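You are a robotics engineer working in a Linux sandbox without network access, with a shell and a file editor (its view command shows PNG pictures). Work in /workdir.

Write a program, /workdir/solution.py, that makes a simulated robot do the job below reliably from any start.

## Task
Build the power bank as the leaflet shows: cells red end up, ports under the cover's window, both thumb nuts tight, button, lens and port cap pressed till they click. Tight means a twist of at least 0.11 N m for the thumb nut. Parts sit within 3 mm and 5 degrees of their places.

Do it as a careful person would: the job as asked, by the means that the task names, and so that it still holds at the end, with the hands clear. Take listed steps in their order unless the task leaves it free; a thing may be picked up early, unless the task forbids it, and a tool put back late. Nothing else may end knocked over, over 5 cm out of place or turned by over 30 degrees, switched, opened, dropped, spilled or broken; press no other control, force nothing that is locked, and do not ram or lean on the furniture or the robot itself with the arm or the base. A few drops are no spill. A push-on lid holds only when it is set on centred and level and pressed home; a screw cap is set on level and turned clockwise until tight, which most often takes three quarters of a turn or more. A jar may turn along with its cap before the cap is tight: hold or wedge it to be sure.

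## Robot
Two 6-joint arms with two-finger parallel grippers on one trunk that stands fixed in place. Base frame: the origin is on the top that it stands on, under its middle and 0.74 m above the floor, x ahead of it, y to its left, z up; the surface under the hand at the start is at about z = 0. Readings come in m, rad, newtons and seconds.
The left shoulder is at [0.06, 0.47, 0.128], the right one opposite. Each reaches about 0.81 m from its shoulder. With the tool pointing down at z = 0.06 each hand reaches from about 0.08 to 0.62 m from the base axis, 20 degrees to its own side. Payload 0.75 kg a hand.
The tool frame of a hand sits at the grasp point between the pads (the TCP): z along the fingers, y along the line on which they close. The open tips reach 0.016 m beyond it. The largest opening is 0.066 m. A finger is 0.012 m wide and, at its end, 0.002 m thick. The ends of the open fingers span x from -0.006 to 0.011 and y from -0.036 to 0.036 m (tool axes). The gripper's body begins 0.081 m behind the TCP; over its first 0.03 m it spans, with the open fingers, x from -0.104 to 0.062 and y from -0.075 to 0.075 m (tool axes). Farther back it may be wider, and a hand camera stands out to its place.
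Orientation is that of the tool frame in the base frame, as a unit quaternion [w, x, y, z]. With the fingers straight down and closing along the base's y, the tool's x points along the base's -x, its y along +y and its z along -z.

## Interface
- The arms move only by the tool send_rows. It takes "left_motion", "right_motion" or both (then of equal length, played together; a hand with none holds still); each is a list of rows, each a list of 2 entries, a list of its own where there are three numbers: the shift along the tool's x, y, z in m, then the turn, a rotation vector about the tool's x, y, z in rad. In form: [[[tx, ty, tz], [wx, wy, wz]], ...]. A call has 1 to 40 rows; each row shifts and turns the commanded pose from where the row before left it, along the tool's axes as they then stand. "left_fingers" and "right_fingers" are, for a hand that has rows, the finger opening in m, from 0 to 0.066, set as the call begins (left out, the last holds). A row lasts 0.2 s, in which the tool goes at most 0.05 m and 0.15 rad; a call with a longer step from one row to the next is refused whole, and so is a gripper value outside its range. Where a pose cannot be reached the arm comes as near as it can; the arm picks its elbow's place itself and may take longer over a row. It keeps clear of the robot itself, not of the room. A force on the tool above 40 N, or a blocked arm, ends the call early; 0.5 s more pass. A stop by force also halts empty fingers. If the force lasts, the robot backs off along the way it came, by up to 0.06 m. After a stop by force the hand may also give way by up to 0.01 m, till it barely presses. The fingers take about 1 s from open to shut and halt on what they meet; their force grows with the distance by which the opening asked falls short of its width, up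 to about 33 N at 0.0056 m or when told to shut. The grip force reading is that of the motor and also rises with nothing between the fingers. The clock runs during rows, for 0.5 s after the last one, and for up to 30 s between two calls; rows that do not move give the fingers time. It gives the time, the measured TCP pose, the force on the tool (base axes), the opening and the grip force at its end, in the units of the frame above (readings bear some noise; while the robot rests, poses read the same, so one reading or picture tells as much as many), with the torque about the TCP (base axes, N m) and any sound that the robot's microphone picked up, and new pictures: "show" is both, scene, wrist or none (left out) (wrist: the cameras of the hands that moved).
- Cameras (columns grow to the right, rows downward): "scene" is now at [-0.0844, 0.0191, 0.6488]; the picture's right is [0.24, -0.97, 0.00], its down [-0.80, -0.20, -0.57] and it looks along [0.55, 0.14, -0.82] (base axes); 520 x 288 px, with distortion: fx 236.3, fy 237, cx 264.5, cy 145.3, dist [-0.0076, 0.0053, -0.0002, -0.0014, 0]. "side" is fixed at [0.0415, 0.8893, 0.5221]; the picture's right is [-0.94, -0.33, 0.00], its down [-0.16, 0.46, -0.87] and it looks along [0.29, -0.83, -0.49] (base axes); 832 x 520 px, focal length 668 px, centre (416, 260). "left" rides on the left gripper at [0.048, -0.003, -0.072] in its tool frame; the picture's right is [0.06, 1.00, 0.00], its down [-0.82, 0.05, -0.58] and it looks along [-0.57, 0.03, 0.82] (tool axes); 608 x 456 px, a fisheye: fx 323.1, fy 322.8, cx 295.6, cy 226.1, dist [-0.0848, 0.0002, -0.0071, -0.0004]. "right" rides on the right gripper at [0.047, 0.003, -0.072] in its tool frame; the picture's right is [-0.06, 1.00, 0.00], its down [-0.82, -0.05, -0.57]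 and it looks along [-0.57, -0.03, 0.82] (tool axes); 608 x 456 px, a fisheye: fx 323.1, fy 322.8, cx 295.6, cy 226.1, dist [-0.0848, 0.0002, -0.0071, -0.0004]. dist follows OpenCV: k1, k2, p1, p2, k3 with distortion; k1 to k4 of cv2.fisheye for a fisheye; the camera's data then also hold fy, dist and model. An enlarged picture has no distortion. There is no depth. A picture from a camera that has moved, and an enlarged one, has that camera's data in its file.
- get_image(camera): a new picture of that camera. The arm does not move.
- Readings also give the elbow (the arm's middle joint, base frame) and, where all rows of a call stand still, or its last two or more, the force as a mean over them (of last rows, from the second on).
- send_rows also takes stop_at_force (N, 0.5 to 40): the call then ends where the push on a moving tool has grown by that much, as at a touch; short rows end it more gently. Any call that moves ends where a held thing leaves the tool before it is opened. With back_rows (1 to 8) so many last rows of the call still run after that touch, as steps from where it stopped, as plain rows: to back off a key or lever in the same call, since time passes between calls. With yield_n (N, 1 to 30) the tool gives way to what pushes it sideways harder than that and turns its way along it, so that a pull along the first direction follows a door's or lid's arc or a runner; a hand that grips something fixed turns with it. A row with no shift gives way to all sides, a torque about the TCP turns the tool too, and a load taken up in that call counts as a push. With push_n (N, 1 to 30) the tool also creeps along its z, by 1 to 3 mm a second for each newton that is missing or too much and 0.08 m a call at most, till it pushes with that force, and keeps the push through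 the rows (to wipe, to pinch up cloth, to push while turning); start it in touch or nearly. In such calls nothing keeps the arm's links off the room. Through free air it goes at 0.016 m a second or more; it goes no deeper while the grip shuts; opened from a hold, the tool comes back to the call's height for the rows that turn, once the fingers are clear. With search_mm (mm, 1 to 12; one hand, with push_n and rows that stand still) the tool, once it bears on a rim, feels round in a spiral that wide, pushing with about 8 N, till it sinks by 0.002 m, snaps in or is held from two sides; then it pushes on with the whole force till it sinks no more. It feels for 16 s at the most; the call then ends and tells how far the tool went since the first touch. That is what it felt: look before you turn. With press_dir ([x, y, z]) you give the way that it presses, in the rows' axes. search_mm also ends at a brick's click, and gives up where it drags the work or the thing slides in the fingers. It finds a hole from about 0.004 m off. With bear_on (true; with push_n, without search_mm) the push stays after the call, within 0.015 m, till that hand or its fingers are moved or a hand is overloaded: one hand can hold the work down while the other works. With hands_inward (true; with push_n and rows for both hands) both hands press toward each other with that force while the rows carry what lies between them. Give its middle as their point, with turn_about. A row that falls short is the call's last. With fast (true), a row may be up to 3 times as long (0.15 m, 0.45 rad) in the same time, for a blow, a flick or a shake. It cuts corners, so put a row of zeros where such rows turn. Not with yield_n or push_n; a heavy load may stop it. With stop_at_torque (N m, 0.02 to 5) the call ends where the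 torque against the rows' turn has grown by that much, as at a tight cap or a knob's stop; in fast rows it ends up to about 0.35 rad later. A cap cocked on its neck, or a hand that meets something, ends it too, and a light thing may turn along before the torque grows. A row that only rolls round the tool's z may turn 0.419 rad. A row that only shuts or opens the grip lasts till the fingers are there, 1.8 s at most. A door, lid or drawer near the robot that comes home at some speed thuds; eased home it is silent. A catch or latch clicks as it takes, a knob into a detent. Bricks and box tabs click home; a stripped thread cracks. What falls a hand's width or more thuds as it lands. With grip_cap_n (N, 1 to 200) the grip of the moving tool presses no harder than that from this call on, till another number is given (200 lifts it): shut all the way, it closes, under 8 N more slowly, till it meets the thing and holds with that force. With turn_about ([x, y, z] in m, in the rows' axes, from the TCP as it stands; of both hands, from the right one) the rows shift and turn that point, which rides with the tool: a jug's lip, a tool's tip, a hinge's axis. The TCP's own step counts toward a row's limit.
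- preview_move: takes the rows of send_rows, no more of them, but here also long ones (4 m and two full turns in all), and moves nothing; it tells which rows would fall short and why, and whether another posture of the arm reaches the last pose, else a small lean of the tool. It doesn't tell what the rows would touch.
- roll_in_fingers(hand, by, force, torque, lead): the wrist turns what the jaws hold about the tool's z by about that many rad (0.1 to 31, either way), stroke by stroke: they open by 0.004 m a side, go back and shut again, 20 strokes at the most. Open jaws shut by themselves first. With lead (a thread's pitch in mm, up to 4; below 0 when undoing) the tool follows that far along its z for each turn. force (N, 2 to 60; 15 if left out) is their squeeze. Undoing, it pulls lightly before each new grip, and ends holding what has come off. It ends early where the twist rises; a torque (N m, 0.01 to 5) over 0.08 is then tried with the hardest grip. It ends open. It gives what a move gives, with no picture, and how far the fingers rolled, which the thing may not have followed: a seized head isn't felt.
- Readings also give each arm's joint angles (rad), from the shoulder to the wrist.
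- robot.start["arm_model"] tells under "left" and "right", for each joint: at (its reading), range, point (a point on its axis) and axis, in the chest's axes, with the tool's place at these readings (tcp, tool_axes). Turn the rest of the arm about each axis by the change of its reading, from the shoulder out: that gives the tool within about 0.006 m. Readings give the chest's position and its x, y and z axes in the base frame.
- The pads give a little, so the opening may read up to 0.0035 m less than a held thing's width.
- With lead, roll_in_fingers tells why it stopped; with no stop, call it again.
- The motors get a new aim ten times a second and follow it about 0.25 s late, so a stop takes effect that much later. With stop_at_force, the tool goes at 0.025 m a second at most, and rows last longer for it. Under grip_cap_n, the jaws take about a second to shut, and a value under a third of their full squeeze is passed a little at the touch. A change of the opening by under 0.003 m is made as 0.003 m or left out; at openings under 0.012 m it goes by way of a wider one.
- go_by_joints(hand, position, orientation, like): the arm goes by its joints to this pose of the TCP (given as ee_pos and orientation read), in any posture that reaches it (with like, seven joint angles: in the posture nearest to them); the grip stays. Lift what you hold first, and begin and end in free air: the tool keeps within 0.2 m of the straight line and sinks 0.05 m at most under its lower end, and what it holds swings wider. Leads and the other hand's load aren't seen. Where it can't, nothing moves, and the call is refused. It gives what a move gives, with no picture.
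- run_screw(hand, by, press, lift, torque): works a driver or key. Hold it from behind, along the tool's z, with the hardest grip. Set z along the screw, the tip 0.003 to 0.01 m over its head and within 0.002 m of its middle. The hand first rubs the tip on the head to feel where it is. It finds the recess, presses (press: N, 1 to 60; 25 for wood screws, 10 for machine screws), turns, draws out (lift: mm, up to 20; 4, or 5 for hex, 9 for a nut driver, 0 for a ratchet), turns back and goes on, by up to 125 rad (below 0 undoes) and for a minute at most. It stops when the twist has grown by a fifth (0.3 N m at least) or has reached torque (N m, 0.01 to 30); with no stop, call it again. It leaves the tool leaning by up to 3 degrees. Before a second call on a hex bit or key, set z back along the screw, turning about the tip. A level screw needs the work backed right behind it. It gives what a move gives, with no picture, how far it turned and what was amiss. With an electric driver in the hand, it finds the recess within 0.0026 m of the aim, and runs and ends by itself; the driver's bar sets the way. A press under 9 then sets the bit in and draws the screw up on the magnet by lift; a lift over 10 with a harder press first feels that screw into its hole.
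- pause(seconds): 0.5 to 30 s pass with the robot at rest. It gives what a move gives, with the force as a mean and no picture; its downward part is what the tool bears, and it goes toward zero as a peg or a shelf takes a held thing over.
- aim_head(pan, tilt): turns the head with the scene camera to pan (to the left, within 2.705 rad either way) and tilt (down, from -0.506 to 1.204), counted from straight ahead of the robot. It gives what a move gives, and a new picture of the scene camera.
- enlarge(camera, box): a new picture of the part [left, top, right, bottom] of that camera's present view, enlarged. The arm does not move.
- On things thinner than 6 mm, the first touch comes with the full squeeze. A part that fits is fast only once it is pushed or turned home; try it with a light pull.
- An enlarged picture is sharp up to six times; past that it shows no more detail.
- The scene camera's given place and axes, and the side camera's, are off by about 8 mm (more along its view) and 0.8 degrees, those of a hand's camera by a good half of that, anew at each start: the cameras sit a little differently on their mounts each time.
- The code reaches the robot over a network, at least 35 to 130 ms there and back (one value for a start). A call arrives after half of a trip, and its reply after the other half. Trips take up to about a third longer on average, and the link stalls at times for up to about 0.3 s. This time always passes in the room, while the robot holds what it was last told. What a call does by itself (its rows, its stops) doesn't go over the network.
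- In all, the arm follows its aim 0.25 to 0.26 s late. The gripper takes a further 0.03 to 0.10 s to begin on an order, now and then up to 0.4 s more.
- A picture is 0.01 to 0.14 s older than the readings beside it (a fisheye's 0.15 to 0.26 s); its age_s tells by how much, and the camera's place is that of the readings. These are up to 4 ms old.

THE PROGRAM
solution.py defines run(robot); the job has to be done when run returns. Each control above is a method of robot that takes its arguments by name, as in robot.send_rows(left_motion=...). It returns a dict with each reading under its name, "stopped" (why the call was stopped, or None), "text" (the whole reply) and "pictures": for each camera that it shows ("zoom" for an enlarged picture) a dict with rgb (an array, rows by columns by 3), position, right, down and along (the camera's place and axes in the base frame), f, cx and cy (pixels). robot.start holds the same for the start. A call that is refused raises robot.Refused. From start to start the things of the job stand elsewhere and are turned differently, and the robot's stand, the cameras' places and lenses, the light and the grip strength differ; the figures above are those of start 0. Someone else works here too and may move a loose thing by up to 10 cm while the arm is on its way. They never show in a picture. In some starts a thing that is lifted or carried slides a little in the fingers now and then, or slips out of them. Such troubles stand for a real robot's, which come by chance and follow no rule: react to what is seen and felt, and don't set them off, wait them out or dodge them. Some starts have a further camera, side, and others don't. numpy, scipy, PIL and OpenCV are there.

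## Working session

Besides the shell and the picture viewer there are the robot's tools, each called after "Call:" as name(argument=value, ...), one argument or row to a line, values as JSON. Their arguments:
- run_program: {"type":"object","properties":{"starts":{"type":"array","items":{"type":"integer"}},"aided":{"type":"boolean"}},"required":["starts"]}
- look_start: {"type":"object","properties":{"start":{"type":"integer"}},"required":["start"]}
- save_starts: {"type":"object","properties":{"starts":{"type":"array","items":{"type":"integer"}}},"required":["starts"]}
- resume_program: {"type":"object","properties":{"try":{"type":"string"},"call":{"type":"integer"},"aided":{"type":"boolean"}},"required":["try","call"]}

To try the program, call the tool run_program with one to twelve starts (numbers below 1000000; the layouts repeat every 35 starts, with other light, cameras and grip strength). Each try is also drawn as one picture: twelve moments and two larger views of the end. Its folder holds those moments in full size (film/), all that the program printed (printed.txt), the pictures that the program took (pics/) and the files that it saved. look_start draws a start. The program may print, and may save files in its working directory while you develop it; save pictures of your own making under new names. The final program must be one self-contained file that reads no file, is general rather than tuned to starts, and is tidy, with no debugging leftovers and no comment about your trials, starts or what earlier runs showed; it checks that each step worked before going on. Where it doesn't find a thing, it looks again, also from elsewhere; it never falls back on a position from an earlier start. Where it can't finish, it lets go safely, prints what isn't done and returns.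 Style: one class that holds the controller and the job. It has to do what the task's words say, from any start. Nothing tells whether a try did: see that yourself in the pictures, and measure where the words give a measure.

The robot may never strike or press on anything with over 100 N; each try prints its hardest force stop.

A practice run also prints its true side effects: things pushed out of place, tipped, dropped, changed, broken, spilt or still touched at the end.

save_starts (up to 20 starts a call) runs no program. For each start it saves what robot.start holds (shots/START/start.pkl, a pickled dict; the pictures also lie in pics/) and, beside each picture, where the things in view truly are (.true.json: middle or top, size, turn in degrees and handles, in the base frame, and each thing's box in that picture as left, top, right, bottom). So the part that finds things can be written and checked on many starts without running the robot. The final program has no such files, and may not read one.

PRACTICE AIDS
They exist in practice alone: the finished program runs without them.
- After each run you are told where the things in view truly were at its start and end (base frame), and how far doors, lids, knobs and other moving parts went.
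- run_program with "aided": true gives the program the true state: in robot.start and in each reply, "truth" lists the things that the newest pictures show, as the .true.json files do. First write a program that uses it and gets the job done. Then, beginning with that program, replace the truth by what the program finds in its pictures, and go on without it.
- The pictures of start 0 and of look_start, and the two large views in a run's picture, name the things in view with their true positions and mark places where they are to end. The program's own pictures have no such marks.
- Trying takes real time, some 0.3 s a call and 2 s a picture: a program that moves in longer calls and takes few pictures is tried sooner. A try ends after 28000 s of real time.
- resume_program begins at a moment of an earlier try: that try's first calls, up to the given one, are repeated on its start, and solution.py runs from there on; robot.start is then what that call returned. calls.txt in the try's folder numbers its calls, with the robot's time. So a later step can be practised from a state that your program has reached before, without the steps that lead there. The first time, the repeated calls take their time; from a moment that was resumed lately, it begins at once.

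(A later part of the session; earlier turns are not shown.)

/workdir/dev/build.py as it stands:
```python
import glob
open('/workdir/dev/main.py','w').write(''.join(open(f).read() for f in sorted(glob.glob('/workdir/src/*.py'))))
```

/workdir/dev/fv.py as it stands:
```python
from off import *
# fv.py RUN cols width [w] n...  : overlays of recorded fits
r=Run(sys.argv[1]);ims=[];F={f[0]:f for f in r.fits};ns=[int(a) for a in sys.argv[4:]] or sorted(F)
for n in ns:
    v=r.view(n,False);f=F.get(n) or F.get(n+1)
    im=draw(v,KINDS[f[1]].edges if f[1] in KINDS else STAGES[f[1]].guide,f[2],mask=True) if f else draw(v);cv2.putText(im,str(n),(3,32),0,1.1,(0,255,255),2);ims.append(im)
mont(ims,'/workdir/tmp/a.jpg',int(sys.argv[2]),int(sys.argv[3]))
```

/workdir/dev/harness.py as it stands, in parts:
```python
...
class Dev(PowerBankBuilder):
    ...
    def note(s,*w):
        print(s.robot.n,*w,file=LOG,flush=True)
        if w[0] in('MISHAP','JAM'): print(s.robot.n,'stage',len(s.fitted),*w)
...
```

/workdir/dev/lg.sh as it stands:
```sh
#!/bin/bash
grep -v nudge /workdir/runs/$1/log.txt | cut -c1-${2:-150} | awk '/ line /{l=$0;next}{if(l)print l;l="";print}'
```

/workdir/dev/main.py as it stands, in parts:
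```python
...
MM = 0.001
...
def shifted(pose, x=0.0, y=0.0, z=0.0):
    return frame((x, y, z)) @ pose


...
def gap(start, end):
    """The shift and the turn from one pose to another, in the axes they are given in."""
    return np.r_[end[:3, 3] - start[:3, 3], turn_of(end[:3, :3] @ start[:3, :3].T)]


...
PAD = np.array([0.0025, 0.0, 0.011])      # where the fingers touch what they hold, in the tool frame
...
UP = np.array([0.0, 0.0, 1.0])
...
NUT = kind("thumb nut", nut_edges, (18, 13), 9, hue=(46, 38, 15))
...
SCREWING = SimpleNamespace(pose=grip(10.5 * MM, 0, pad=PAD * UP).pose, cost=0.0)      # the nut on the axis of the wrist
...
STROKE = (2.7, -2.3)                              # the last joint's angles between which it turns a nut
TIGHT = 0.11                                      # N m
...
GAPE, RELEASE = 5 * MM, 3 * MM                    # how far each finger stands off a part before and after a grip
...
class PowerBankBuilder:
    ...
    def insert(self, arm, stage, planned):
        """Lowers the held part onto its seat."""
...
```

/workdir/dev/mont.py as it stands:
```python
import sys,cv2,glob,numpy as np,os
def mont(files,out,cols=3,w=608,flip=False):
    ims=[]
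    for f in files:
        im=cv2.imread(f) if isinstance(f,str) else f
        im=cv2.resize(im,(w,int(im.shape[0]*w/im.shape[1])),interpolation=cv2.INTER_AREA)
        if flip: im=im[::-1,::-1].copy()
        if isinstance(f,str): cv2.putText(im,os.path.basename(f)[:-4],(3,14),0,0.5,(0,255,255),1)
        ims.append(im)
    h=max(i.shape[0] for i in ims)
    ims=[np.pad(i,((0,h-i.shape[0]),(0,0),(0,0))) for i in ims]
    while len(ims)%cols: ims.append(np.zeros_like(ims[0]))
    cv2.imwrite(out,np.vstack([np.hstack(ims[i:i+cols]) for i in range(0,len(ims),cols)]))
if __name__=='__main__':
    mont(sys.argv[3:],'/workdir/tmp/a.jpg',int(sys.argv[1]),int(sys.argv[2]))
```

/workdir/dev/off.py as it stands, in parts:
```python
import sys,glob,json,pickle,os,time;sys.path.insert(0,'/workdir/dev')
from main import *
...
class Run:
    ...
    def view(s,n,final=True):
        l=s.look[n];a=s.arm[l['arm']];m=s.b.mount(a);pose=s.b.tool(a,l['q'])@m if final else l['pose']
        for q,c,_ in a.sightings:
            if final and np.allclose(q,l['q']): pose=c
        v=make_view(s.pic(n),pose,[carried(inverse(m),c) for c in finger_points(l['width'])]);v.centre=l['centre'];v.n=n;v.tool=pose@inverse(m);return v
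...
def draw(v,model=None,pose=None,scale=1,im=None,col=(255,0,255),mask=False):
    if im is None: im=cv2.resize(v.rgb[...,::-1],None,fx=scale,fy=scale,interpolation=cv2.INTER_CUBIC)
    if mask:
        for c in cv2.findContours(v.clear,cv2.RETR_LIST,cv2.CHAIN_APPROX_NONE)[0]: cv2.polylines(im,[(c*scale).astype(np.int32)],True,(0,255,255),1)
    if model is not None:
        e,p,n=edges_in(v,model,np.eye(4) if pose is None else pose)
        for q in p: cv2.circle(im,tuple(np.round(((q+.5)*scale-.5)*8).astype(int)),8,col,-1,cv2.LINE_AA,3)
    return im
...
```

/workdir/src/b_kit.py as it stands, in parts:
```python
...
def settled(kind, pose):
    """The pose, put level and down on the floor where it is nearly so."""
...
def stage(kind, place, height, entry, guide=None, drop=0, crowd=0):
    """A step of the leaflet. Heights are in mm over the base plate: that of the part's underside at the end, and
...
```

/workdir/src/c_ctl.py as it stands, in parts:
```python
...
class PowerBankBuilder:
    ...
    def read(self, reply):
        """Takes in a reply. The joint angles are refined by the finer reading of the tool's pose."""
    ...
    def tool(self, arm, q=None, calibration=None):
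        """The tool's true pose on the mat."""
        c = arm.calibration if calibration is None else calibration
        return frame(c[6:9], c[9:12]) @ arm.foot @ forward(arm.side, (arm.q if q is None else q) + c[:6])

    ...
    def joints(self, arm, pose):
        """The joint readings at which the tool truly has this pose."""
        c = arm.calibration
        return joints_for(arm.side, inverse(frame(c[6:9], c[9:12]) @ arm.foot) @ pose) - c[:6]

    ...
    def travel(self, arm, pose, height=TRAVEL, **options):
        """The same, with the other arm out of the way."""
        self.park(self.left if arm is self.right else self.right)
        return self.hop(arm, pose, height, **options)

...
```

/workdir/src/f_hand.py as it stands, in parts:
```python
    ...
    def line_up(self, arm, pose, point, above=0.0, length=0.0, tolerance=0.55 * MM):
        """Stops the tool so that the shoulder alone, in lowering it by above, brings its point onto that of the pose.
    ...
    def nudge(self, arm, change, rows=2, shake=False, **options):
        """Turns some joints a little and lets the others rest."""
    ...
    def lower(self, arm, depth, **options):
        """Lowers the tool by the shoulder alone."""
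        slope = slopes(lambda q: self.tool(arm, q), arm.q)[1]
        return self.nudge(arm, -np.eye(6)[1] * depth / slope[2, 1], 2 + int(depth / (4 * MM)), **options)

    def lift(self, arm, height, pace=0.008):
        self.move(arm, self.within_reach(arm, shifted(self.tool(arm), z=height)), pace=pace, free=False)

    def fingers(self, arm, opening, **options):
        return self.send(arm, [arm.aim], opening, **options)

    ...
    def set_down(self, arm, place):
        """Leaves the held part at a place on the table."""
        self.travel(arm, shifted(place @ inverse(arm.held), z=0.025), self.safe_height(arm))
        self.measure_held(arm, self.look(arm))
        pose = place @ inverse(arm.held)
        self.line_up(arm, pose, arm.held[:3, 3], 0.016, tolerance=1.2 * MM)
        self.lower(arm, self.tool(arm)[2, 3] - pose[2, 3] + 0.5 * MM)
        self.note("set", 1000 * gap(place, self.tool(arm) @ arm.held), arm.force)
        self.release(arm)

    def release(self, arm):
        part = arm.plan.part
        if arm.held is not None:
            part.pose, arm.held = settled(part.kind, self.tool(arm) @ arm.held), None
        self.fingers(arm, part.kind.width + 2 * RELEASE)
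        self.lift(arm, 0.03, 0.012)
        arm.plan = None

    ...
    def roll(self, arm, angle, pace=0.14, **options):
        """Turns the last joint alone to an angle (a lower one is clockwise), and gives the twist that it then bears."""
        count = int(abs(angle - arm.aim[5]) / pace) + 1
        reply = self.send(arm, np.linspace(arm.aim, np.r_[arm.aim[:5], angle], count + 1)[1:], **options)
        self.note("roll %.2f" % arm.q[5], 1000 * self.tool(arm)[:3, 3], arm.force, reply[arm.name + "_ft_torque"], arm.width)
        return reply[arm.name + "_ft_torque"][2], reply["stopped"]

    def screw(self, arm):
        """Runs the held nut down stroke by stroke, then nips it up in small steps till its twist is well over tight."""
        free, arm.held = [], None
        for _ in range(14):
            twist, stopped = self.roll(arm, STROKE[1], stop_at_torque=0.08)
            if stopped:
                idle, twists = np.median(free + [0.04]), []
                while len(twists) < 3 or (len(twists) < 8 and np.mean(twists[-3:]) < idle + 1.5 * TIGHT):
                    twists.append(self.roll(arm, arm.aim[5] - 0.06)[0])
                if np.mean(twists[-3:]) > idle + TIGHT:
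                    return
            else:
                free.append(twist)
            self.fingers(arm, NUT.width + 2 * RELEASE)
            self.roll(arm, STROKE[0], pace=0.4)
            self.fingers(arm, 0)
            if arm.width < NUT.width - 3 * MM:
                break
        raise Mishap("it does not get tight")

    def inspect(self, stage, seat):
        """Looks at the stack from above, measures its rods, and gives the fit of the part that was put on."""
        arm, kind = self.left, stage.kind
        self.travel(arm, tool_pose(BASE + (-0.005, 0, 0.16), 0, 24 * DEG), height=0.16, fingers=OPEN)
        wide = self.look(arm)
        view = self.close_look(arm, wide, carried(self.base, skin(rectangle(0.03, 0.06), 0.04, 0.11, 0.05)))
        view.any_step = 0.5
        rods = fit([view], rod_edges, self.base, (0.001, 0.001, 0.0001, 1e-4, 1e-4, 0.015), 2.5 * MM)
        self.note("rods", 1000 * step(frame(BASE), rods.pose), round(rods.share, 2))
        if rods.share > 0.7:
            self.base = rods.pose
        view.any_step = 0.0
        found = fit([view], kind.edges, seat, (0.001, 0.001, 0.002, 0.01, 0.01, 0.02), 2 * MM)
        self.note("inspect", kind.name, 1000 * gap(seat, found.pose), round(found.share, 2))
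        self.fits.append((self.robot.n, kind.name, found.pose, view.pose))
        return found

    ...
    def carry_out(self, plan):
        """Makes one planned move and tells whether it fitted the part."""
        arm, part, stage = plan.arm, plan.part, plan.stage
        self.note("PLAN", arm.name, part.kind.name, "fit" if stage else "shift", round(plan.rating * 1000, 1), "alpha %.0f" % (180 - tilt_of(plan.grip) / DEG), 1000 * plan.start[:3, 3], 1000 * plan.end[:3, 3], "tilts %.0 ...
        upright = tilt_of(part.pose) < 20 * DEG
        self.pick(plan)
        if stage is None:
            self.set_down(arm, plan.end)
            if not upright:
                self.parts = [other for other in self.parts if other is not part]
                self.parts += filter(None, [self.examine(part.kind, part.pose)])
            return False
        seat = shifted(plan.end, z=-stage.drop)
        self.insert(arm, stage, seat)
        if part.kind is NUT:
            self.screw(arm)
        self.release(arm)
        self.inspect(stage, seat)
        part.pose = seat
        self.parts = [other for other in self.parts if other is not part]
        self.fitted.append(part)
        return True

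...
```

```bash
cd /workdir
python3 - <<'EOF'
p='/workdir/src/f_hand.py';s=open(p).read()
a=s.index('    def screw(self, arm):');b=s.index('    def inspect(self, stage, seat):')
s=s[:a]+'''    def screw(self, arm, seat):
        """Runs a nut down stroke by stroke, nips it up in small steps, and tells whether its twist showed it tight."""
        pose, idle, tight = shifted(seat, z=1 * MM) @ SCREWING.pose, [0.04], False
        pose = self.tool(arm, np.r_[self.joints(arm, pose)[:5], STROKE[0]])
        self.travel(arm, shifted(pose, z=0.03), height=0.16, fingers=NUT.width + 2 * RELEASE)
        self.line_up(arm, pose, PAD * UP, 0.018)
        self.lower(arm, self.tool(arm)[2, 3] - pose[2, 3])
        for _ in range(12):
            if np.linalg.norm(gap(pose, self.tool(arm))[:3]) > 1.5 * MM:
                self.line_up(arm, pose, PAD * UP, tolerance=0.9 * MM)
            self.nudge(arm, np.zeros(6))
            self.fingers(arm, 0, grip_cap_n=200)
            if abs(arm.width - NUT.width) > 3 * MM:
                break
            twist, stopped = self.roll(arm, STROKE[1], stop_at_torque=0.08)
            if stopped:
                twists = [self.roll(arm, arm.aim[5] - 0.06)[0] for _ in range(3)]
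                while len(twists) < 8 and np.mean(twists[-3:]) < np.median(idle) + 1.5 * TIGHT:
                    twists.append(self.roll(arm, arm.aim[5] - 0.06)[0])
                tight = np.mean(twists[-3:]) > np.median(idle) + TIGHT
                break
            idle.append(twist)
            self.fingers(arm, NUT.width + 2 * RELEASE)
            self.roll(arm, STROKE[0], pace=0.4)
        self.fingers(arm, NUT.width + 2 * RELEASE)
        self.lift(arm, 0.03, 0.012)
        return tight

'''+s[b:]
s=s.replace('''        if part.kind is NUT:
            self.screw(arm)
        self.release(arm)
        self.inspect(stage, seat)
''','''        self.release(arm)
        self.inspect(stage, seat)
        if part.kind is NUT:
            self.note("tight", self.screw(arm, self.base @ stage.seat))
            self.inspect(stage, seat)
''')
s=s.replace('''        if arm.held is not None:
            part.pose, arm.held = settled(part.kind, self.tool(arm) @ arm.held), None
''','''        part.pose, arm.held = settled(part.kind, self.tool(arm) @ arm.held), None
''')
open(p,'w').write(s)
EOF
python3 dev/build.py
```

```text
(no output)
```

Call:
resume_program(
  try="027_start0",
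  call=600,
)

```text
start 0: the program ran to its end; ended at 1663 s after 440 calls; force stops 1, the hardest at 40 N; side effects: none; picture: runs/035_start0/film.png
truly, at the start (base frame, m): cell cage middle [0.456, 0.183, 0.028], turned -122.0 degrees; cell middle [0.264, 0.478, 0.041], turned 172.0 degrees; cell middle [0.248, 0.39, 0.041], turned -90.0 degrees; cell middle [0.248, 0.34, 0.041], turned -90.0 degrees; cell middle [0.248, 0.29, 0.041], turned -90.0 degrees; cell middle [0.3, 0.44, 0.041], turned -90.0 degrees; cell middle [0.3, 0.39, 0.041], turned -90.0 degrees; cell middle [0.3, 0.34, 0.041], turned -90.0 degrees; cell middle [0.3, 0.29, 0.041], turned -90.0 degrees; contact plate middle [0.251, 0.01, 0.022], turned -90.0 degrees; spacer middle [0.325, -0.149, 0.006], turned -97.0 degrees; spacer middle [0.215, -0.084, 0.014], turned 175.0 degrees; charger board middle [0.331, 0.01, 0.026], turned -90.0 degrees; orange case middle [0.413, 0.405, 0.054], turned -90.0 degrees; top cover middle [0.418, 0.01, 0.026], turned -90.0 degrees; thumb nut middle [0.241, -0.15, 0.009], turned -64.0 degrees
truly, at the end (base frame, m): charger board middle [0.308, 0.169, 0.103], turned -90.0 degrees; orange case middle [0.308, 0.169, 0.062], turned -90.0 degrees; top cover middle [0.308, 0.168, 0.113], turned -90.0 degrees; thumb nut middle [0.308, 0.117, 0.119], turned -102.0 degrees; thumb nut middle [0.308, 0.221, 0.119], turned -135.0 degrees; button cap middle [0.291, 0.155, 0.119], turned 145.0 degrees; torch lens middle [0.308, 0.138, 0.119], turned -95.0 degrees; port cap middle [0.308, 0.18, 0.119], turned 92.0 degrees; small flat plug middle [0.366, -0.432, 0.004], turned -90.0 degrees; white charging lead middle [0.267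, -0.458, 0.002]; wide plug middle [0.367, -0.36, 0.005], turned -90.0 degrees; wide plug middle [0.367, -0.484, 0.005], turned -90.0 degrees; black charging lead middle [0.267, -0.334, 0.002]; round pin plug middle [0.37, -0.308, 0.005], turned -90.0 degrees; wide plug middle [0.367, -0.556, 0.005], turned -90.0 degrees; black phone middle [0.501, -0.372, 0.032], turned -90.0 degrees
fitted 20 cpu 33.0 clock 1663 calls 1040
```

```bash
cd /workdir; dev/lg.sh 035_start0 190 | tail -n +17 | grep -v level
```

```text
635 held thumb nut [ 0.18  0.19  0.35 -5.1  -1.51  0.  ] 0.83 from plan [ 0.26  1.09  2.07 -4.68  2.53 -0.  ]
636 guide [ 0.76 -0.41  0.02  0.    0.   -3.93] 1.0 24
639 line 1 [-0.3  -0.1  -0.01] -1.0
640 in [-0.45  0.38 -5.63 11.53  8.27  0.46] [-5.6  4.7  1.6]
641 down [-0.28  0.32 -0.74  1.29  6.26 -2.51] [  8.5 -12.1   1.9] 0.0163
647 rods [-0.81 -0.5   0.54  0.    0.   11.87] 0.75
647 inspect thumb nut [-0.81 -0.85  5.67 -3.56  2.68  0.  ] 1.0
654 line 4 [0.05 0.58 0.01] -1.8
658 roll -2.30 [306.2  222.84 135.1 ] [ 2.1 -2.3  0.2] [0.16, 0.01, 0.01] 0.0163
660 roll 2.70 [306.16 222.51 135.32] [-0.7  1.5 -1.5] [-0.07, 0.01, -0.01] 0.0236
663 roll -2.29 [306.71 223.05 134.87] [-0.6  2.  -0.2] [0.0, -0.09, 0.08] 0.0167
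665 roll 2.69 [306.45 222.77 135.27] [ 0.1 -0.1 -0.8] [0.09, 0.15, 0.01] 0.0239
668 roll -2.29 [306.99 223.23 134.73] [-0.4  1.2 -0.1] [0.05, -0.07, 0.05] 0.0163
670 roll 2.70 [306.67 222.73 134.99] [ 1.4  0.5 -0.9] [-0.06, -0.01, -0.02] 0.0236
673 roll -2.30 [306.93 223.1  134.64] [ 2.4 -1.5  0.8] [0.4, 0.15, 0.03] 0.0167
675 roll 2.69 [306.34 222.37 134.84] [ 1.5 -0.6 -0.8] [-0.01, -0.01, -0.04] 0.0239
678 roll -2.30 [306.85 222.75 134.45] [-1.7  2.3  0.3] [-0.14, -0.22, 0.04] 0.0167
680 roll 2.70 [306.64 222.4  134.74] [ 1.   0.2 -2. ] [-0.09, -0.03, -0.01] 0.0236
683 roll -2.30 [306.91 222.81 134.36] [ 3.  -1.9  0.7] [0.43, 0.17, -0.01] 0.0167
685 roll 2.70 [306.37 222.24 134.7 ] [ 0.5  1.  -1.9] [-0.06, -0.04, 0.02] 0.0236
688 roll -2.30 [306.97 223.09 134.47] [-3.3  4.2 -0.4] [-0.14, -0.13, 0.07] 0.0163
690 roll 2.69 [306.69 222.59 134.82] [ 1.   0.4 -0.4] [-0.05, 0.05, 0.01] 0.0236
  [693] stopped: stopped in row 22 (left hand): the torque grew by the amount asked; the commanded pose is now the measured one
693 roll -0.19 [306.77 223.07 134.63] [ 1.8 -2.1  0.9] [0.17, 0.06, -0.14] 0.0167
694 roll -0.23 [306.94 223.13 134.65] [-1.8  0.7 -0.8] [0.02, -0.12, 0.22] 0.0163
695 roll -0.28 [306.92 223.11 134.65] [ 0.6 -2.1  0.2] [0.15, 0.01, 0.25] 0.0163
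696 roll -0.34 [307.02 223.11 134.67] [ 1.3 -3.1  2.7] [0.3, 0.15, 0.23] 0.0163
698 tight True
704 rods [-1.56  0.86  0.49  0.    0.    3.63] 0.75
704 inspect thumb nut [-1.73  0.28  1.87 -2.85  4.88 -0.  ] 1.0
== 16: call 704 clock 1100 cpu 14
704 PLAN right thumb nut shift 0.8 alpha 40 [ 244.38 -146.79    3.44] [291.36   9.21   9.31] tilts 1 26
709 measure thumb nut [-0.79  0.44  0.31  1.37 -1.   91.74] 0.95 0.73
713 line 2 [-0.11  0.5  -0.01] 2.5
714 at grip [-1.39  0.58  0.94  9.39 16.24  1.61]
715 shut 0.0167 32.6 [-1.67  0.58  0.8   9.12 15.04  1.71]
720 held thumb nut [  0.32   0.25  -0.09 -40.24 -62.35  -0.79] 0.79 from plan [  0.38   0.57   1.41 -74.15   3.13  -0.13]
729 line 7 [1.53 1.2  0.2 ] 2.4
730 set [  2.2    2.09  -0.63 -16.4   -1.24  42.66] [-6.7 -8.6  4.8]
741 identify thumb nut [292.16  12.14  15.66] ['thum t3 y131 z14 0.79 70', 'thum t99 y-76 z16 0.51 3', 'thum t98 y-69 z16 0.50 0', 'lens t7 y-82 z16 0.50 0', 'thum t179 y-170 z16 0.48 -4']
741 PLAN left thumb nut fit 5.2 alpha 0 [293.74  11.73   8.  ] [306.62 118.86 118.49] tilts 0 0
745 measure thumb nut [ 0.23 -0.32 -0.28  0.73  0.08 -0.1 ] 1.0 0.83
748 line 1 [ 0.82 -0.24  0.02] 3.4
749 at grip [-0.49  0.92 -1.24  2.74  6.48 -4.34]
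750 shut 0.0163 33.5 [-0.25  0.66 -0.01  6.83 11.05 -4.77]
755 held thumb nut [  0.26   0.3   -1.54  -0.17 -14.05  -0.06] 0.94 from plan [  0.39   0.05  -1.58 -12.28  -6.83  -0.01]
756 guide [ 0.52 -0.27  0.02 -0.    0.    2.7 ] 1.0 24
760 line 2 [ 0.6   0.25 -0.02] 1.7
761 in [ 0.17  0.41 -5.05 20.13  5.64 -3.68] [-6.9  9.4 -1.9]
762 down [-0.01  0.52 -1.06 11.22  8.12 -0.24] [ 10.8 -16.3   1. ] 0.0163
768 rods [ -3.08   2.49   0.49   0.     0.   -15.29] 0.46
768 inspect thumb nut [-1.35  0.57  6.18 -0.19  3.16  0.  ] 1.0
776 line 1 [0.   0.5  0.01] 0.7
779 roll -2.29 [306.06 118.67 136.15] [-5.8  6.3 -2.6] [-0.38, -0.3, 0.01] 0.0167
781 roll 2.69 [306.15 118.13 136.55] [ 2.7 -4.7  1.5] [0.16, 0.16, -0.04] 0.0236
784 line 1 [0.02 0.46 0.04] -0.1
787 roll -2.28 [306.37 119.16 134.88] [ 0.1 -1.5 -0.9] [-0.02, 0.02, 0.02] 0.0167
789 roll 2.69 [306.66 119.04 135.63] [-3.5  3.8 -4.2] [-0.16, -0.27, -0.06] 0.0236
792 roll -2.28 [306.75 119.13 135.64] [-1.   0.3 -0.5] [-0.06, -0.05, 0.06] 0.0167
794 roll 2.70 [306.87 118.86 136.27] [-0.4  2.1 -2.7] [-0.07, -0.13, -0.03] 0.0236
797 roll -2.29 [307.01 118.83 136.07] [-2.5  2.8 -0.4] [-0.17, -0.14, 0.03] 0.0163
799 roll 2.69 [307.23 118.84 136.54] [ 0.3 -1.4 -0.6] [-0.09, -0.16, -0.02] 0.0236
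802 line 1 [-0.83 -0.48  0.02] 0.5
805 roll -2.29 [306.62 118.83 135.  ] [-2.1  2.7 -0.6] [-0.33, -0.24, 0.04] 0.0167
807 roll 2.69 [306.42 118.61 135.37] [ 1.8 -3.3  0.2] [0.19, 0.14, -0.02] 0.0239
810 roll -2.29 [306.61 118.97 135.09] [-1.   2.5 -0.7] [-0.36, -0.24, 0.05] 0.0163
812 roll 2.70 [305.99 118.13 135.28] [-0.3  1.9 -2.9] [-0.18, -0.05, 0.03] 0.0243
815 roll -2.29 [306.4  118.55 135.  ] [ 0.2  1.4 -0.5] [-0.25, -0.12, 0.05] 0.0167
817 roll 2.70 [306.   117.93 135.16] [ 3.4 -3.1 -0.8] [-0.12, -0.01, 0.0] 0.0239
  [820] stopped: stopped in row 23 (left hand): the torque grew by the amount asked; the commanded pose is now the measured one
820 roll -0.29 [306.21 119.24 135.  ] [ 0.8 -0.3 -0.2] [0.03, 0.18, -0.11] 0.0163
821 roll -0.32 [306.22 119.21 135.03] [-1.7  2.9  0. ] [-0.3, -0.04, 0.16] 0.0163
822 roll -0.38 [306.19 119.24 134.95] [-1.1  1.6 -0.5] [-0.26, -0.03, 0.17] 0.0163
823 roll -0.44 [306.42 119.23 134.84] [ 1.6 -3.2  1.7] [-0.16, -0.08, 0.18] 0.0163
824 roll -0.49 [306.45 119.17 134.95] [-2.6  4.1 -0.4] [-0.3, -0.1, 0.23] 0.0163
825 roll -0.55 [306.46 119.19 134.94] [ 0.5 -0.9  0.7] [-0.09, 0.01, 0.25] 0.0163
827 tight True
833 rods [-0.83  2.21  0.46  0.    0.   -3.4 ] 0.42
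833 inspect thumb nut [-1.33  0.94  1.82  1.24  2.6  -0.  ] 1.0
== 17: call 833 clock 1373 cpu 28
837 measure port cap [-0.55 -0.09 -0.13  5.41 -1.77 16.13] 0.85 0.89
840 line 1 [ 0.32 -0.47 -0.01] -1.3
841 at grip [ 0.5   0.64 -1.43  5.73 -3.8  -0.71]
842 shut 0.0106 32.9 [ 0.44  0.76 -1.51  7.16 -3.43 -0.26]
848 held port cap [ -0.65   1.58  -1.19 -32.21  30.18  11.64] 0.83 from plan [  0.65  -2.55  -2.41  32.23 -30.17  11.61]
849 guide [  0.92  -0.47   0.23  -0.01  -0.   -23.46] 0.97 130
854 line 0 [ 0.06 -0.33  0.19] 2.0
855 low [  0.19  -0.74  10.78 -11.23  -7.64   7.58] [-3.1  5.6  1.5]
856 low [  0.7   -1.27   9.81 -10.4   -8.33   6.8 ] [-2.4  2.5  2.3]
857 low [ 0.68 -1.46  6.5  -4.35 -4.38  6.15] [-8.1 11.9 -3.8]
858 low [ 0.99 -1.79  6.13 -5.72 -5.3   5.72] [-0.8  0.7  4. ]
859 low [ 0.8  -1.34  4.38  1.22 -1.29  6.13] [-8.1 11.5 -2.6]
862 held [  0.78  -1.34   3.6  -12.03   4.59   9.98] 0.76
867 released [ 0.04 -0.63  2.2   2.71 -4.88 28.46] 0.71
870 line 0 [0.04 0.39 0.01] -1.0
871 low [-0.21  0.41  6.16 -7.66 -9.04  4.06] [-2.3  2.3  2.3]
872 low [  0.19  -0.01   5.93  -8.78 -10.1    4.06] [-0.4 -0.8  4.1]
873 low [ 0.04 -0.11  4.41 -5.91 -7.15  3.88] [-5.1  5.8 -0.9]
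874 TEXT {} clock: 1433.0 | left joints allow a turn about the tool's z of: [5.411, -0.524]
874 push 5 [  1.14  -1.11   2.72 -10.03  -9.17   4.77] [-0.9 -0.6 11.3] None
875 TEXT {} clock: 1435.6 | left joints allow a turn about the tool's z of: [5.411, -0.524]
875 push 10 [  1.43  -1.93   2.77 -15.13 -12.8    4.54] [ 1.7 -2.8 21.2] None
876 TEXT {} clock: 1438.2 | left joints allow a turn about the tool's z of: [5.411, -0.524]
876 push 15 [  1.42  -2.74   2.96 -19.71 -15.51   4.11] [ 1.7 -3.6 20.7] None
877 TEXT {} clock: 1440.8 | left joints allow a turn about the tool's z of: [5.411, -0.524]
877 push 20 [  1.38  -3.39   2.87 -30.45 -24.8    3.35] [ 1.  -2.2 25.8] None
878 TEXT {} clock: 1443.4 | left joints allow a turn about the tool's z of: [5.411, -0.524]
878 push 25 [  1.7   -4.52   2.7  -39.52 -31.35   2.56] [ 0.7 -2.9 34.3] None
879 TEXT {} clock: 1446.0 | left joints allow a turn about the tool's z of: [5.411, -0.524]
879 push 30 [  1.71  -5.33   2.6  -48.25 -36.69   2.61] [ 1.1 -3.6 36.8] None
884 pressed [ 0.59 -0.92  1.83  3.03  1.28 58.1 ] 0.49
890 rods [0.04 1.   0.5  0.   0.   8.56] 0.35
890 inspect port cap [  0.69  -0.35   1.96 -19.33  -4.09 113.58] 0.44
890 PLAN right button shift 4.2 alpha 0 [430.88 -92.05   8.  ] [290.  10.   8.] tilts 0 0
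895 measure button [-0.25 -0.47 -0.56  0.44 -0.03 -0.09] 1.0 1.0
900 line 3 [-0.04  0.31 -0.04] 3.3
901 at grip [-1.35 -0.66  1.54 -8.59 11.36  8.32]
902 shut 0.0118 33.1 [-1.53 -0.82  1.5  -7.84 10.93  7.23]
907 held button [ 0.31  0.47  0.19 -3.83 -0.85  0.02] 1.0 from plan [0.38 1.02 1.64 0.12 3.92 0.  ]
916 line 7 [ 2.35  2.73 -0.08] 0.8
917 set [  3.22   6.17  -0.06  17.27  14.02 -15.24] [ -8.8 -15.3   3. ]
924 measure button [ 0.83  0.46 -0.51 -0.11 -0.74  0.31] 1.0 1.0
927 line 1 [0.04 0.86 0.03] -2.2
928 at grip [ -0.22   1.28  -0.88   1.11 -11.36  -5.38]
929 shut 0.0118 32.4 [ -0.18   1.35  -0.63   1.3  -10.76  -5.55]
934 held button [  0.43   0.14  -2.74 244.89  14.59   0.63] 0.95 from plan [  0.45   0.43  -3.34 244.96  13.25   1.79]
935 guide [  2.06  -2.37   0.02   0.     0.   -11.49] 0.91 76
941 line 1 [-0.37  0.36 -0.02] 1.5
942 low [ -0.42  -0.14  10.62 -12.83 -16.38  -5.49] [-2.7  2.8  3.5]
943 low [ -0.02  -0.5   10.24 -13.52 -17.86  -5.4 ] [-1.   1.5  4.3]
944 low [  0.05  -0.46   9.13 -11.65 -15.91  -4.86] [-3.5  4.7  0.2]
945 low [ -0.01  -0.48   6.75  -7.52 -12.08  -5.13] [-5.2  4.9 -1.2]
946 low [-0.21 -0.27  4.36 -2.39 -6.83 -4.9 ] [-6.6  5.8 -0.3]
949 held [-0.14 -0.66  4.09 -2.13 -0.48 -0.  ] 0.85
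954 released [ 0.57  0.01  8.83  0.73 10.46  0.  ] 0.35
957 line 0 [ 0.1  -0.08 -0.  ] 1.6
958 low [  0.26  -0.64   8.88 -15.57 -19.04  -0.5 ] [-1.9  2.8  4. ]
959 low [  0.08  -0.64   6.05  -9.43 -13.69  -0.57] [-5.8  7.7 -2.4]
960 low [  0.42  -0.98   5.48  -9.65 -13.92  -0.52] [-1.   0.9  4. ]
961 TEXT {} clock: 1557.2 | left joints allow a turn about the tool's z of: [2.269, -3.665]
961 push 5 [  3.06  -2.4    3.53 -18.08 -24.91   1.21] [ 5.6 -4.4 15.9] None
962 TEXT {} clock: 1559.7 | left joints allow a turn about the tool's z of: [2.269, -3.665]
962 push 10 [  3.8   -2.69   3.23 -20.69 -28.27   1.33] [ 5.5 -4.6 17.4] None
963 TEXT {} clock: 1562.3 | left joints allow a turn about the tool's z of: [2.269, -3.665]
963 push 15 [  8.2   -3.11  -1.02 -32.41 -42.47   5.72] [ 8.7 -4.7 17.7] None
964 TEXT {} clock: 1564.9 | left joints allow a turn about the tool's z of: [2.269, -3.665]
964 push 20 [ 12.65  -2.54 -11.15 -39.24 -58.56   7.13] [10.6 -3.7 23.3] None
  [965] stopped: stopped in row 5 (left hand): the force on the tool passed its limit at 40 N (the readings are from after the stop); the commanded pose is now the mea
965 TEXT {} clock: 1566.3 | left joints allow a turn about the tool's z of: [2.269, -3.665] | stops so far: 1, the hardest at 40 N | stopped in row 5 (left hand): the force on the tool passe
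965 push 25 [ 14.15  -2.36 -12.03 -44.42 -67.14   7.13] [-1.2  3.3  0.8] None
966 TEXT {} clock: 1568.9 | left joints allow a turn about the tool's z of: [2.269, -3.665] | stops so far: 1, the hardest at 40 N
966 push 30 [  22.6    -2.72  -12.04  -78.46 -111.04   14.12] [ 2.2  2.7 35.3] None
971 pressed [0. 0. 0. 0. 0. 0.] 0.0
977 rods [-0.85  0.94  0.5   0.    0.    8.62] 0.31
977 inspect button [ 0.46 -1.36  1.55  0.39  0.08  0.  ] 0.04
981 measure lens [-0.25 -0.65 -0.63 -0.01  0.9  -0.38] 1.0 1.0
984 line 1 [-0.09  0.15  0.04] 0.2
985 at grip [-0.35  0.36 -0.28  8.62 -2.41 -8.18]
986 shut 0.0148 33.2 [-0.26  0.47 -0.19  7.68 -1.45 -7.27]
991 held lens [ 0.41 -0.03  0.28  6.4  -9.99 -0.19] 1.0 from plan [  0.4    0.25   0.09   6.36 -10.02   0.  ]
992 guide [  1.41  -2.59   0.2    0.01   0.   -13.29] 0.85 94
1002 line 5 [-0.06  0.14 -0.02] 1.8
1003 low [  0.79  -0.22  11.63  -7.66 -19.88  -3.87] [-2.   0.7  2. ]
1004 low [  0.71  -0.03  11.3   -7.1  -19.41  -3.77] [0.9 0.6 3.8]
1005 low [  0.57  -0.05  10.76  -6.96 -17.89  -3.4 ] [ 0.7 -1.1  4.8]
1006 low [  0.6   -0.09  10.46  -7.24 -18.11  -3.41] [ 1.2 -1.6  4.7]
1007 low [  0.59  -0.08  10.25  -7.46 -18.27  -3.41] [-0.1 -2.2  4.9]
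1010 held [  0.64  -0.12   9.85   1.7  -11.05  -0.  ] 1.0
1015 released [-0.27  0.44  1.28 -1.39 -1.08 -0.  ] 1.0
1021 line 3 [ 0.2  -0.1  -0.01] 1.7
1022 low [  0.23   0.23   9.59 -20.6  -26.7   -1.02] [ 1.8 -1.4  5.1]
1023 low [ -0.01   0.31   9.26 -20.08 -26.04  -1.15] [-0.2 -0.6  2.9]
1024 low [  0.01   0.07   8.21 -21.56 -26.48  -1.15] [ 3.1 -2.   6.5]
1025 TEXT {} clock: 1642.3 | left joints allow a turn about the tool's z of: [2.443, -3.665] | stops so far: 1, the hardest at 40 N
1025 push 5 [  0.04  -0.4    0.82 -20.17 -25.64  -1.93] [-2.1  2.6  4.1] None
1026 TEXT {} clock: 1644.8 | left joints allow a turn about the tool's z of: [2.443, -3.665] | stops so far: 1, the hardest at 40 N
1026 push 10 [  0.56  -0.66   0.56 -24.99 -30.56  -2.11] [ 1.7 -2.3 16.2] None
1027 TEXT {} clock: 1647.4 | left joints allow a turn about the tool's z of: [2.443, -3.665] | stops so far: 1, the hardest at 40 N
1027 push 15 [  1.02  -0.5    0.3  -27.49 -33.14  -1.69] [ 4.1 -3.  20.7] None
1028 TEXT {'heard': 'snap'} clock: 1650.0 | left joints allow a turn about the tool's z of: [2.443, -3.665] | heard: snap | stops so far: 1, the hardest at 40 N
1028 push 20 [  1.    -0.44  -0.69 -33.6  -39.37  -2.47] [ 1.6  1.1 28. ] snap
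1033 pressed [ 0.34  0.18  0.04  0.76 -0.   -0.  ] 1.0
1039 rods [-0.5   0.6   0.54  0.    0.   15.47] 0.29
1039 inspect lens [-0.43  0.7   0.66 -0.31 -0.9   0.  ] 1.0
```

```bash
cd /workdir
python3 dev/fv.py 035_start0 4 480 837 848 849 862 867 884 890 934 935 949 954 971
```

```text
(no output)
```

View /workdir/tmp/a.jpg

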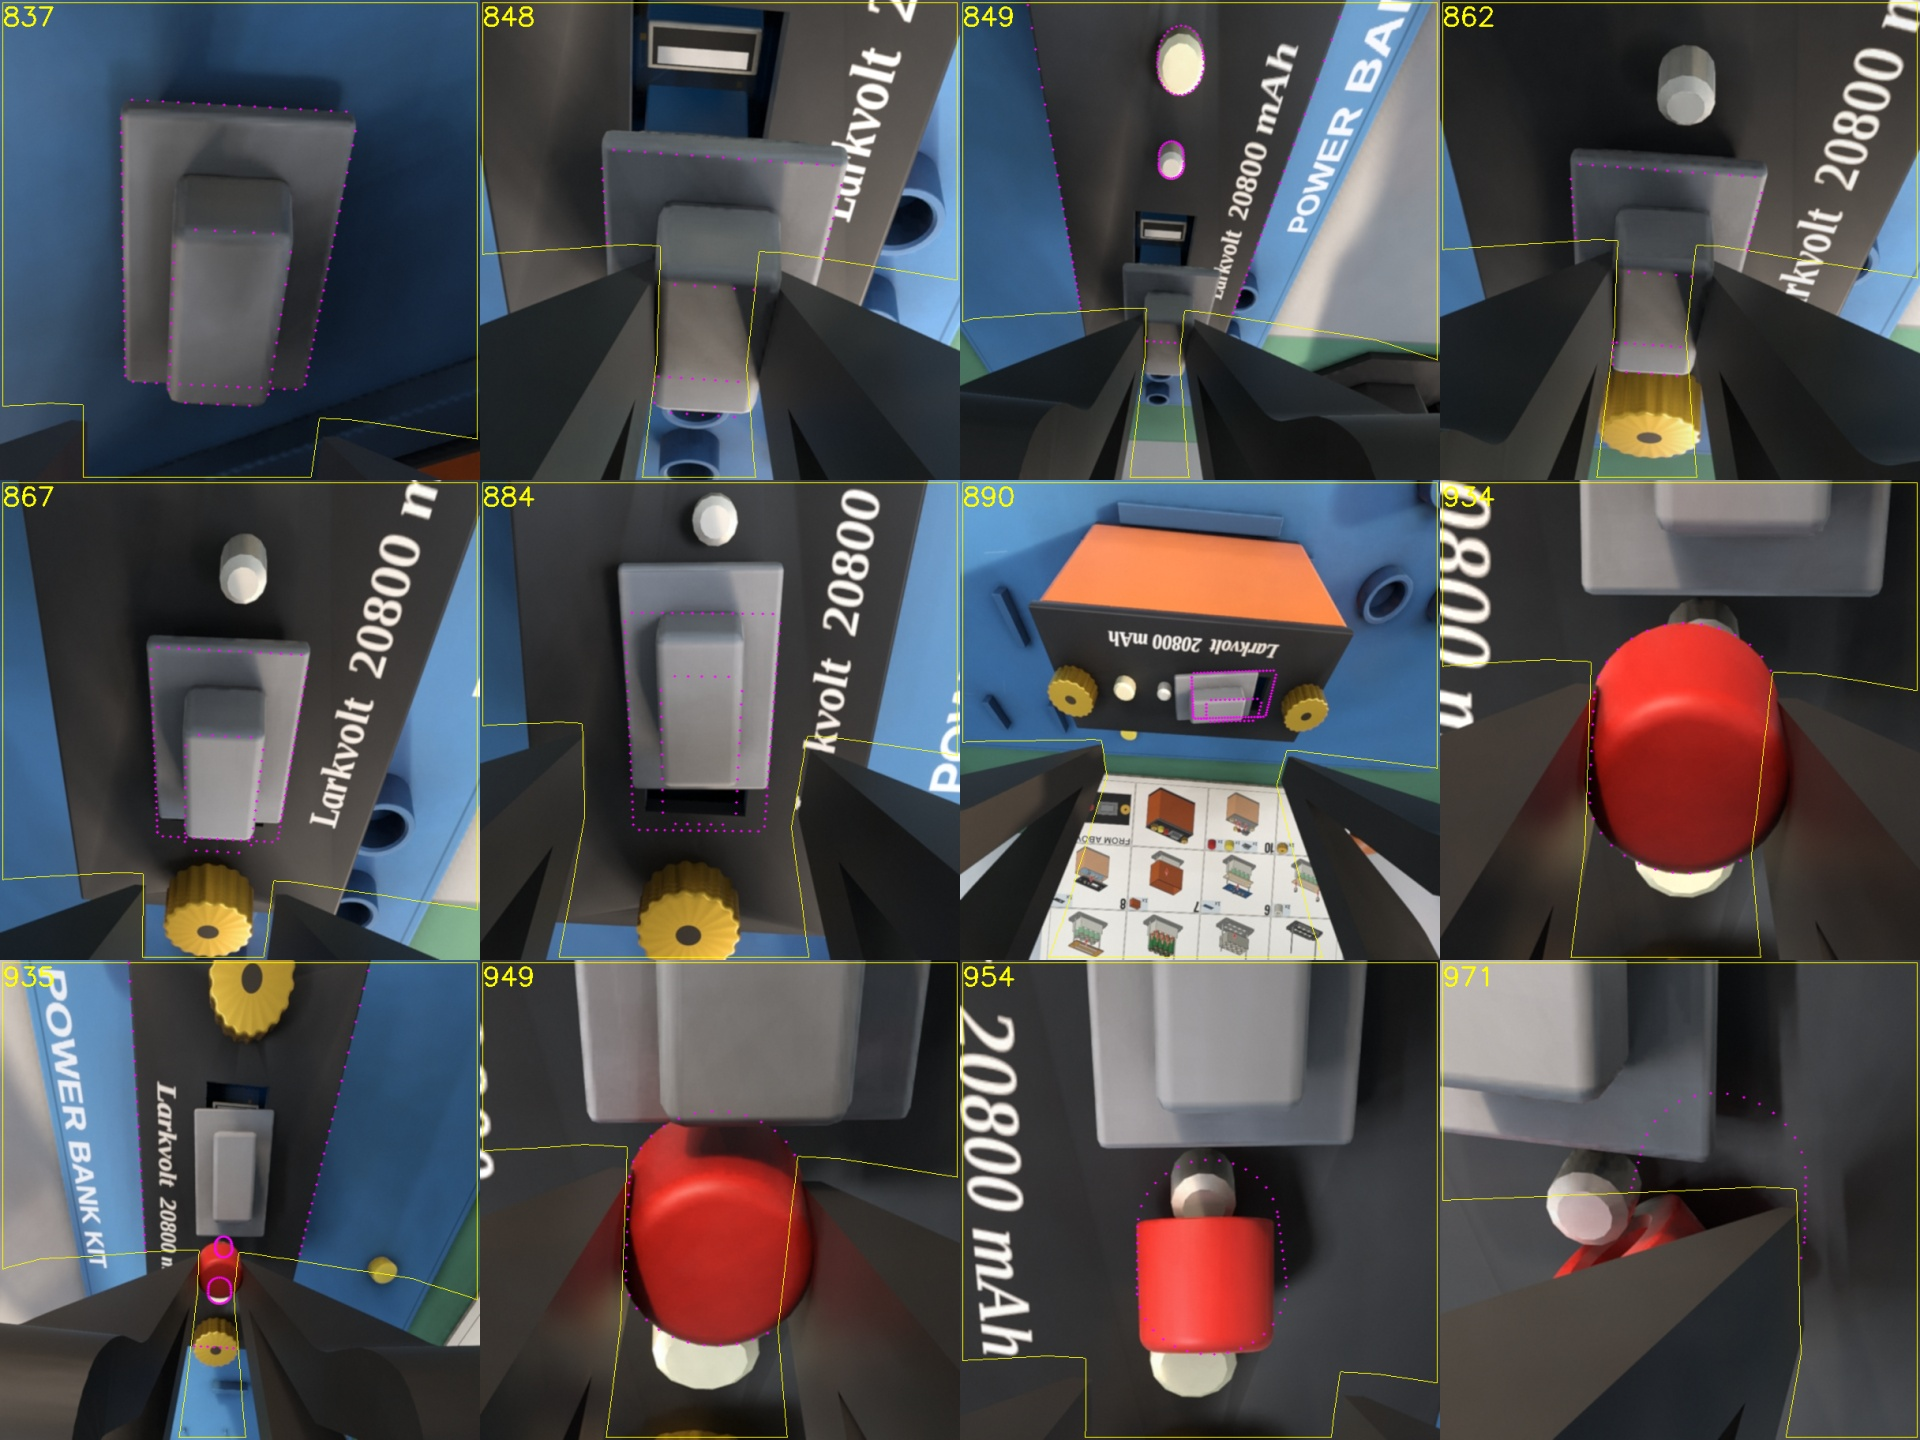

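```bash
cd /workdir; python3 - <<'EOF'
import json,glob
seen={}
for f in glob.glob('shots/*/pics/*.true.json'):
    for t in json.load(open(f))['things']:
        if t['name'] in('port cap','button cap','torch lens','top cover','thumb nut'): seen.setdefault(t['name'],[]).append({k:v for k,v in t.items() if k!='box'})
for k,v in seen.items(): print(k,len(v),v[0],v[-1])
EOF
cat > tmp/m.py <<'EOF'
import sys;sys.path.insert(0,'/workdir/dev')
from off import *
r=Run('035_start0');ims=[]
for n in(837,848,867,884):
    v=r.view(n,False);im=np.clip(draw(v)*(1.8 if n<860 else 1.2),0,255).astype(np.uint8);cv2.putText(im,str(n),(3,32),0,1.1,(0,255,255),2);ims.append(im);print(im.shape)
mont(ims,'/workdir/tmp/a.jpg',2,768)
EOF
python3 tmp/m.py
```

```text
top cover 140 {'name': 'top cover', 'centre': [0.418, 0.06, 0.026], 'size': [0.122, 0.058, 0.011], 'yaw': -90.0, 'tilt': 0, 'foot_top_z': [0.02, 0.031]} {'name': 'top cover', 'centre': [0.418, 0.06, 0.026], 'size': [0.122, 0.058, 0.011], 'yaw': -90.0, 'tilt': 0, 'foot_top_z': [0.02, 0.031]}
thumb nut 140 {'name': 'thumb nut', 'centre': [0.264, -0.077, 0.015], 'size': [0.018, 0.018, 0.013], 'yaw': 41.0, 'tilt': 0, 'foot_top_z': [0.008, 0.021]} {'name': 'thumb nut', 'centre': [0.308, -0.072, 0.015], 'size': [0.018, 0.018, 0.013], 'yaw': -93.0, 'tilt': 0, 'foot_top_z': [0.008, 0.021]}
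(608, 608, 3)
(608, 608, 3)
(608, 608, 3)
(608, 608, 3)
```

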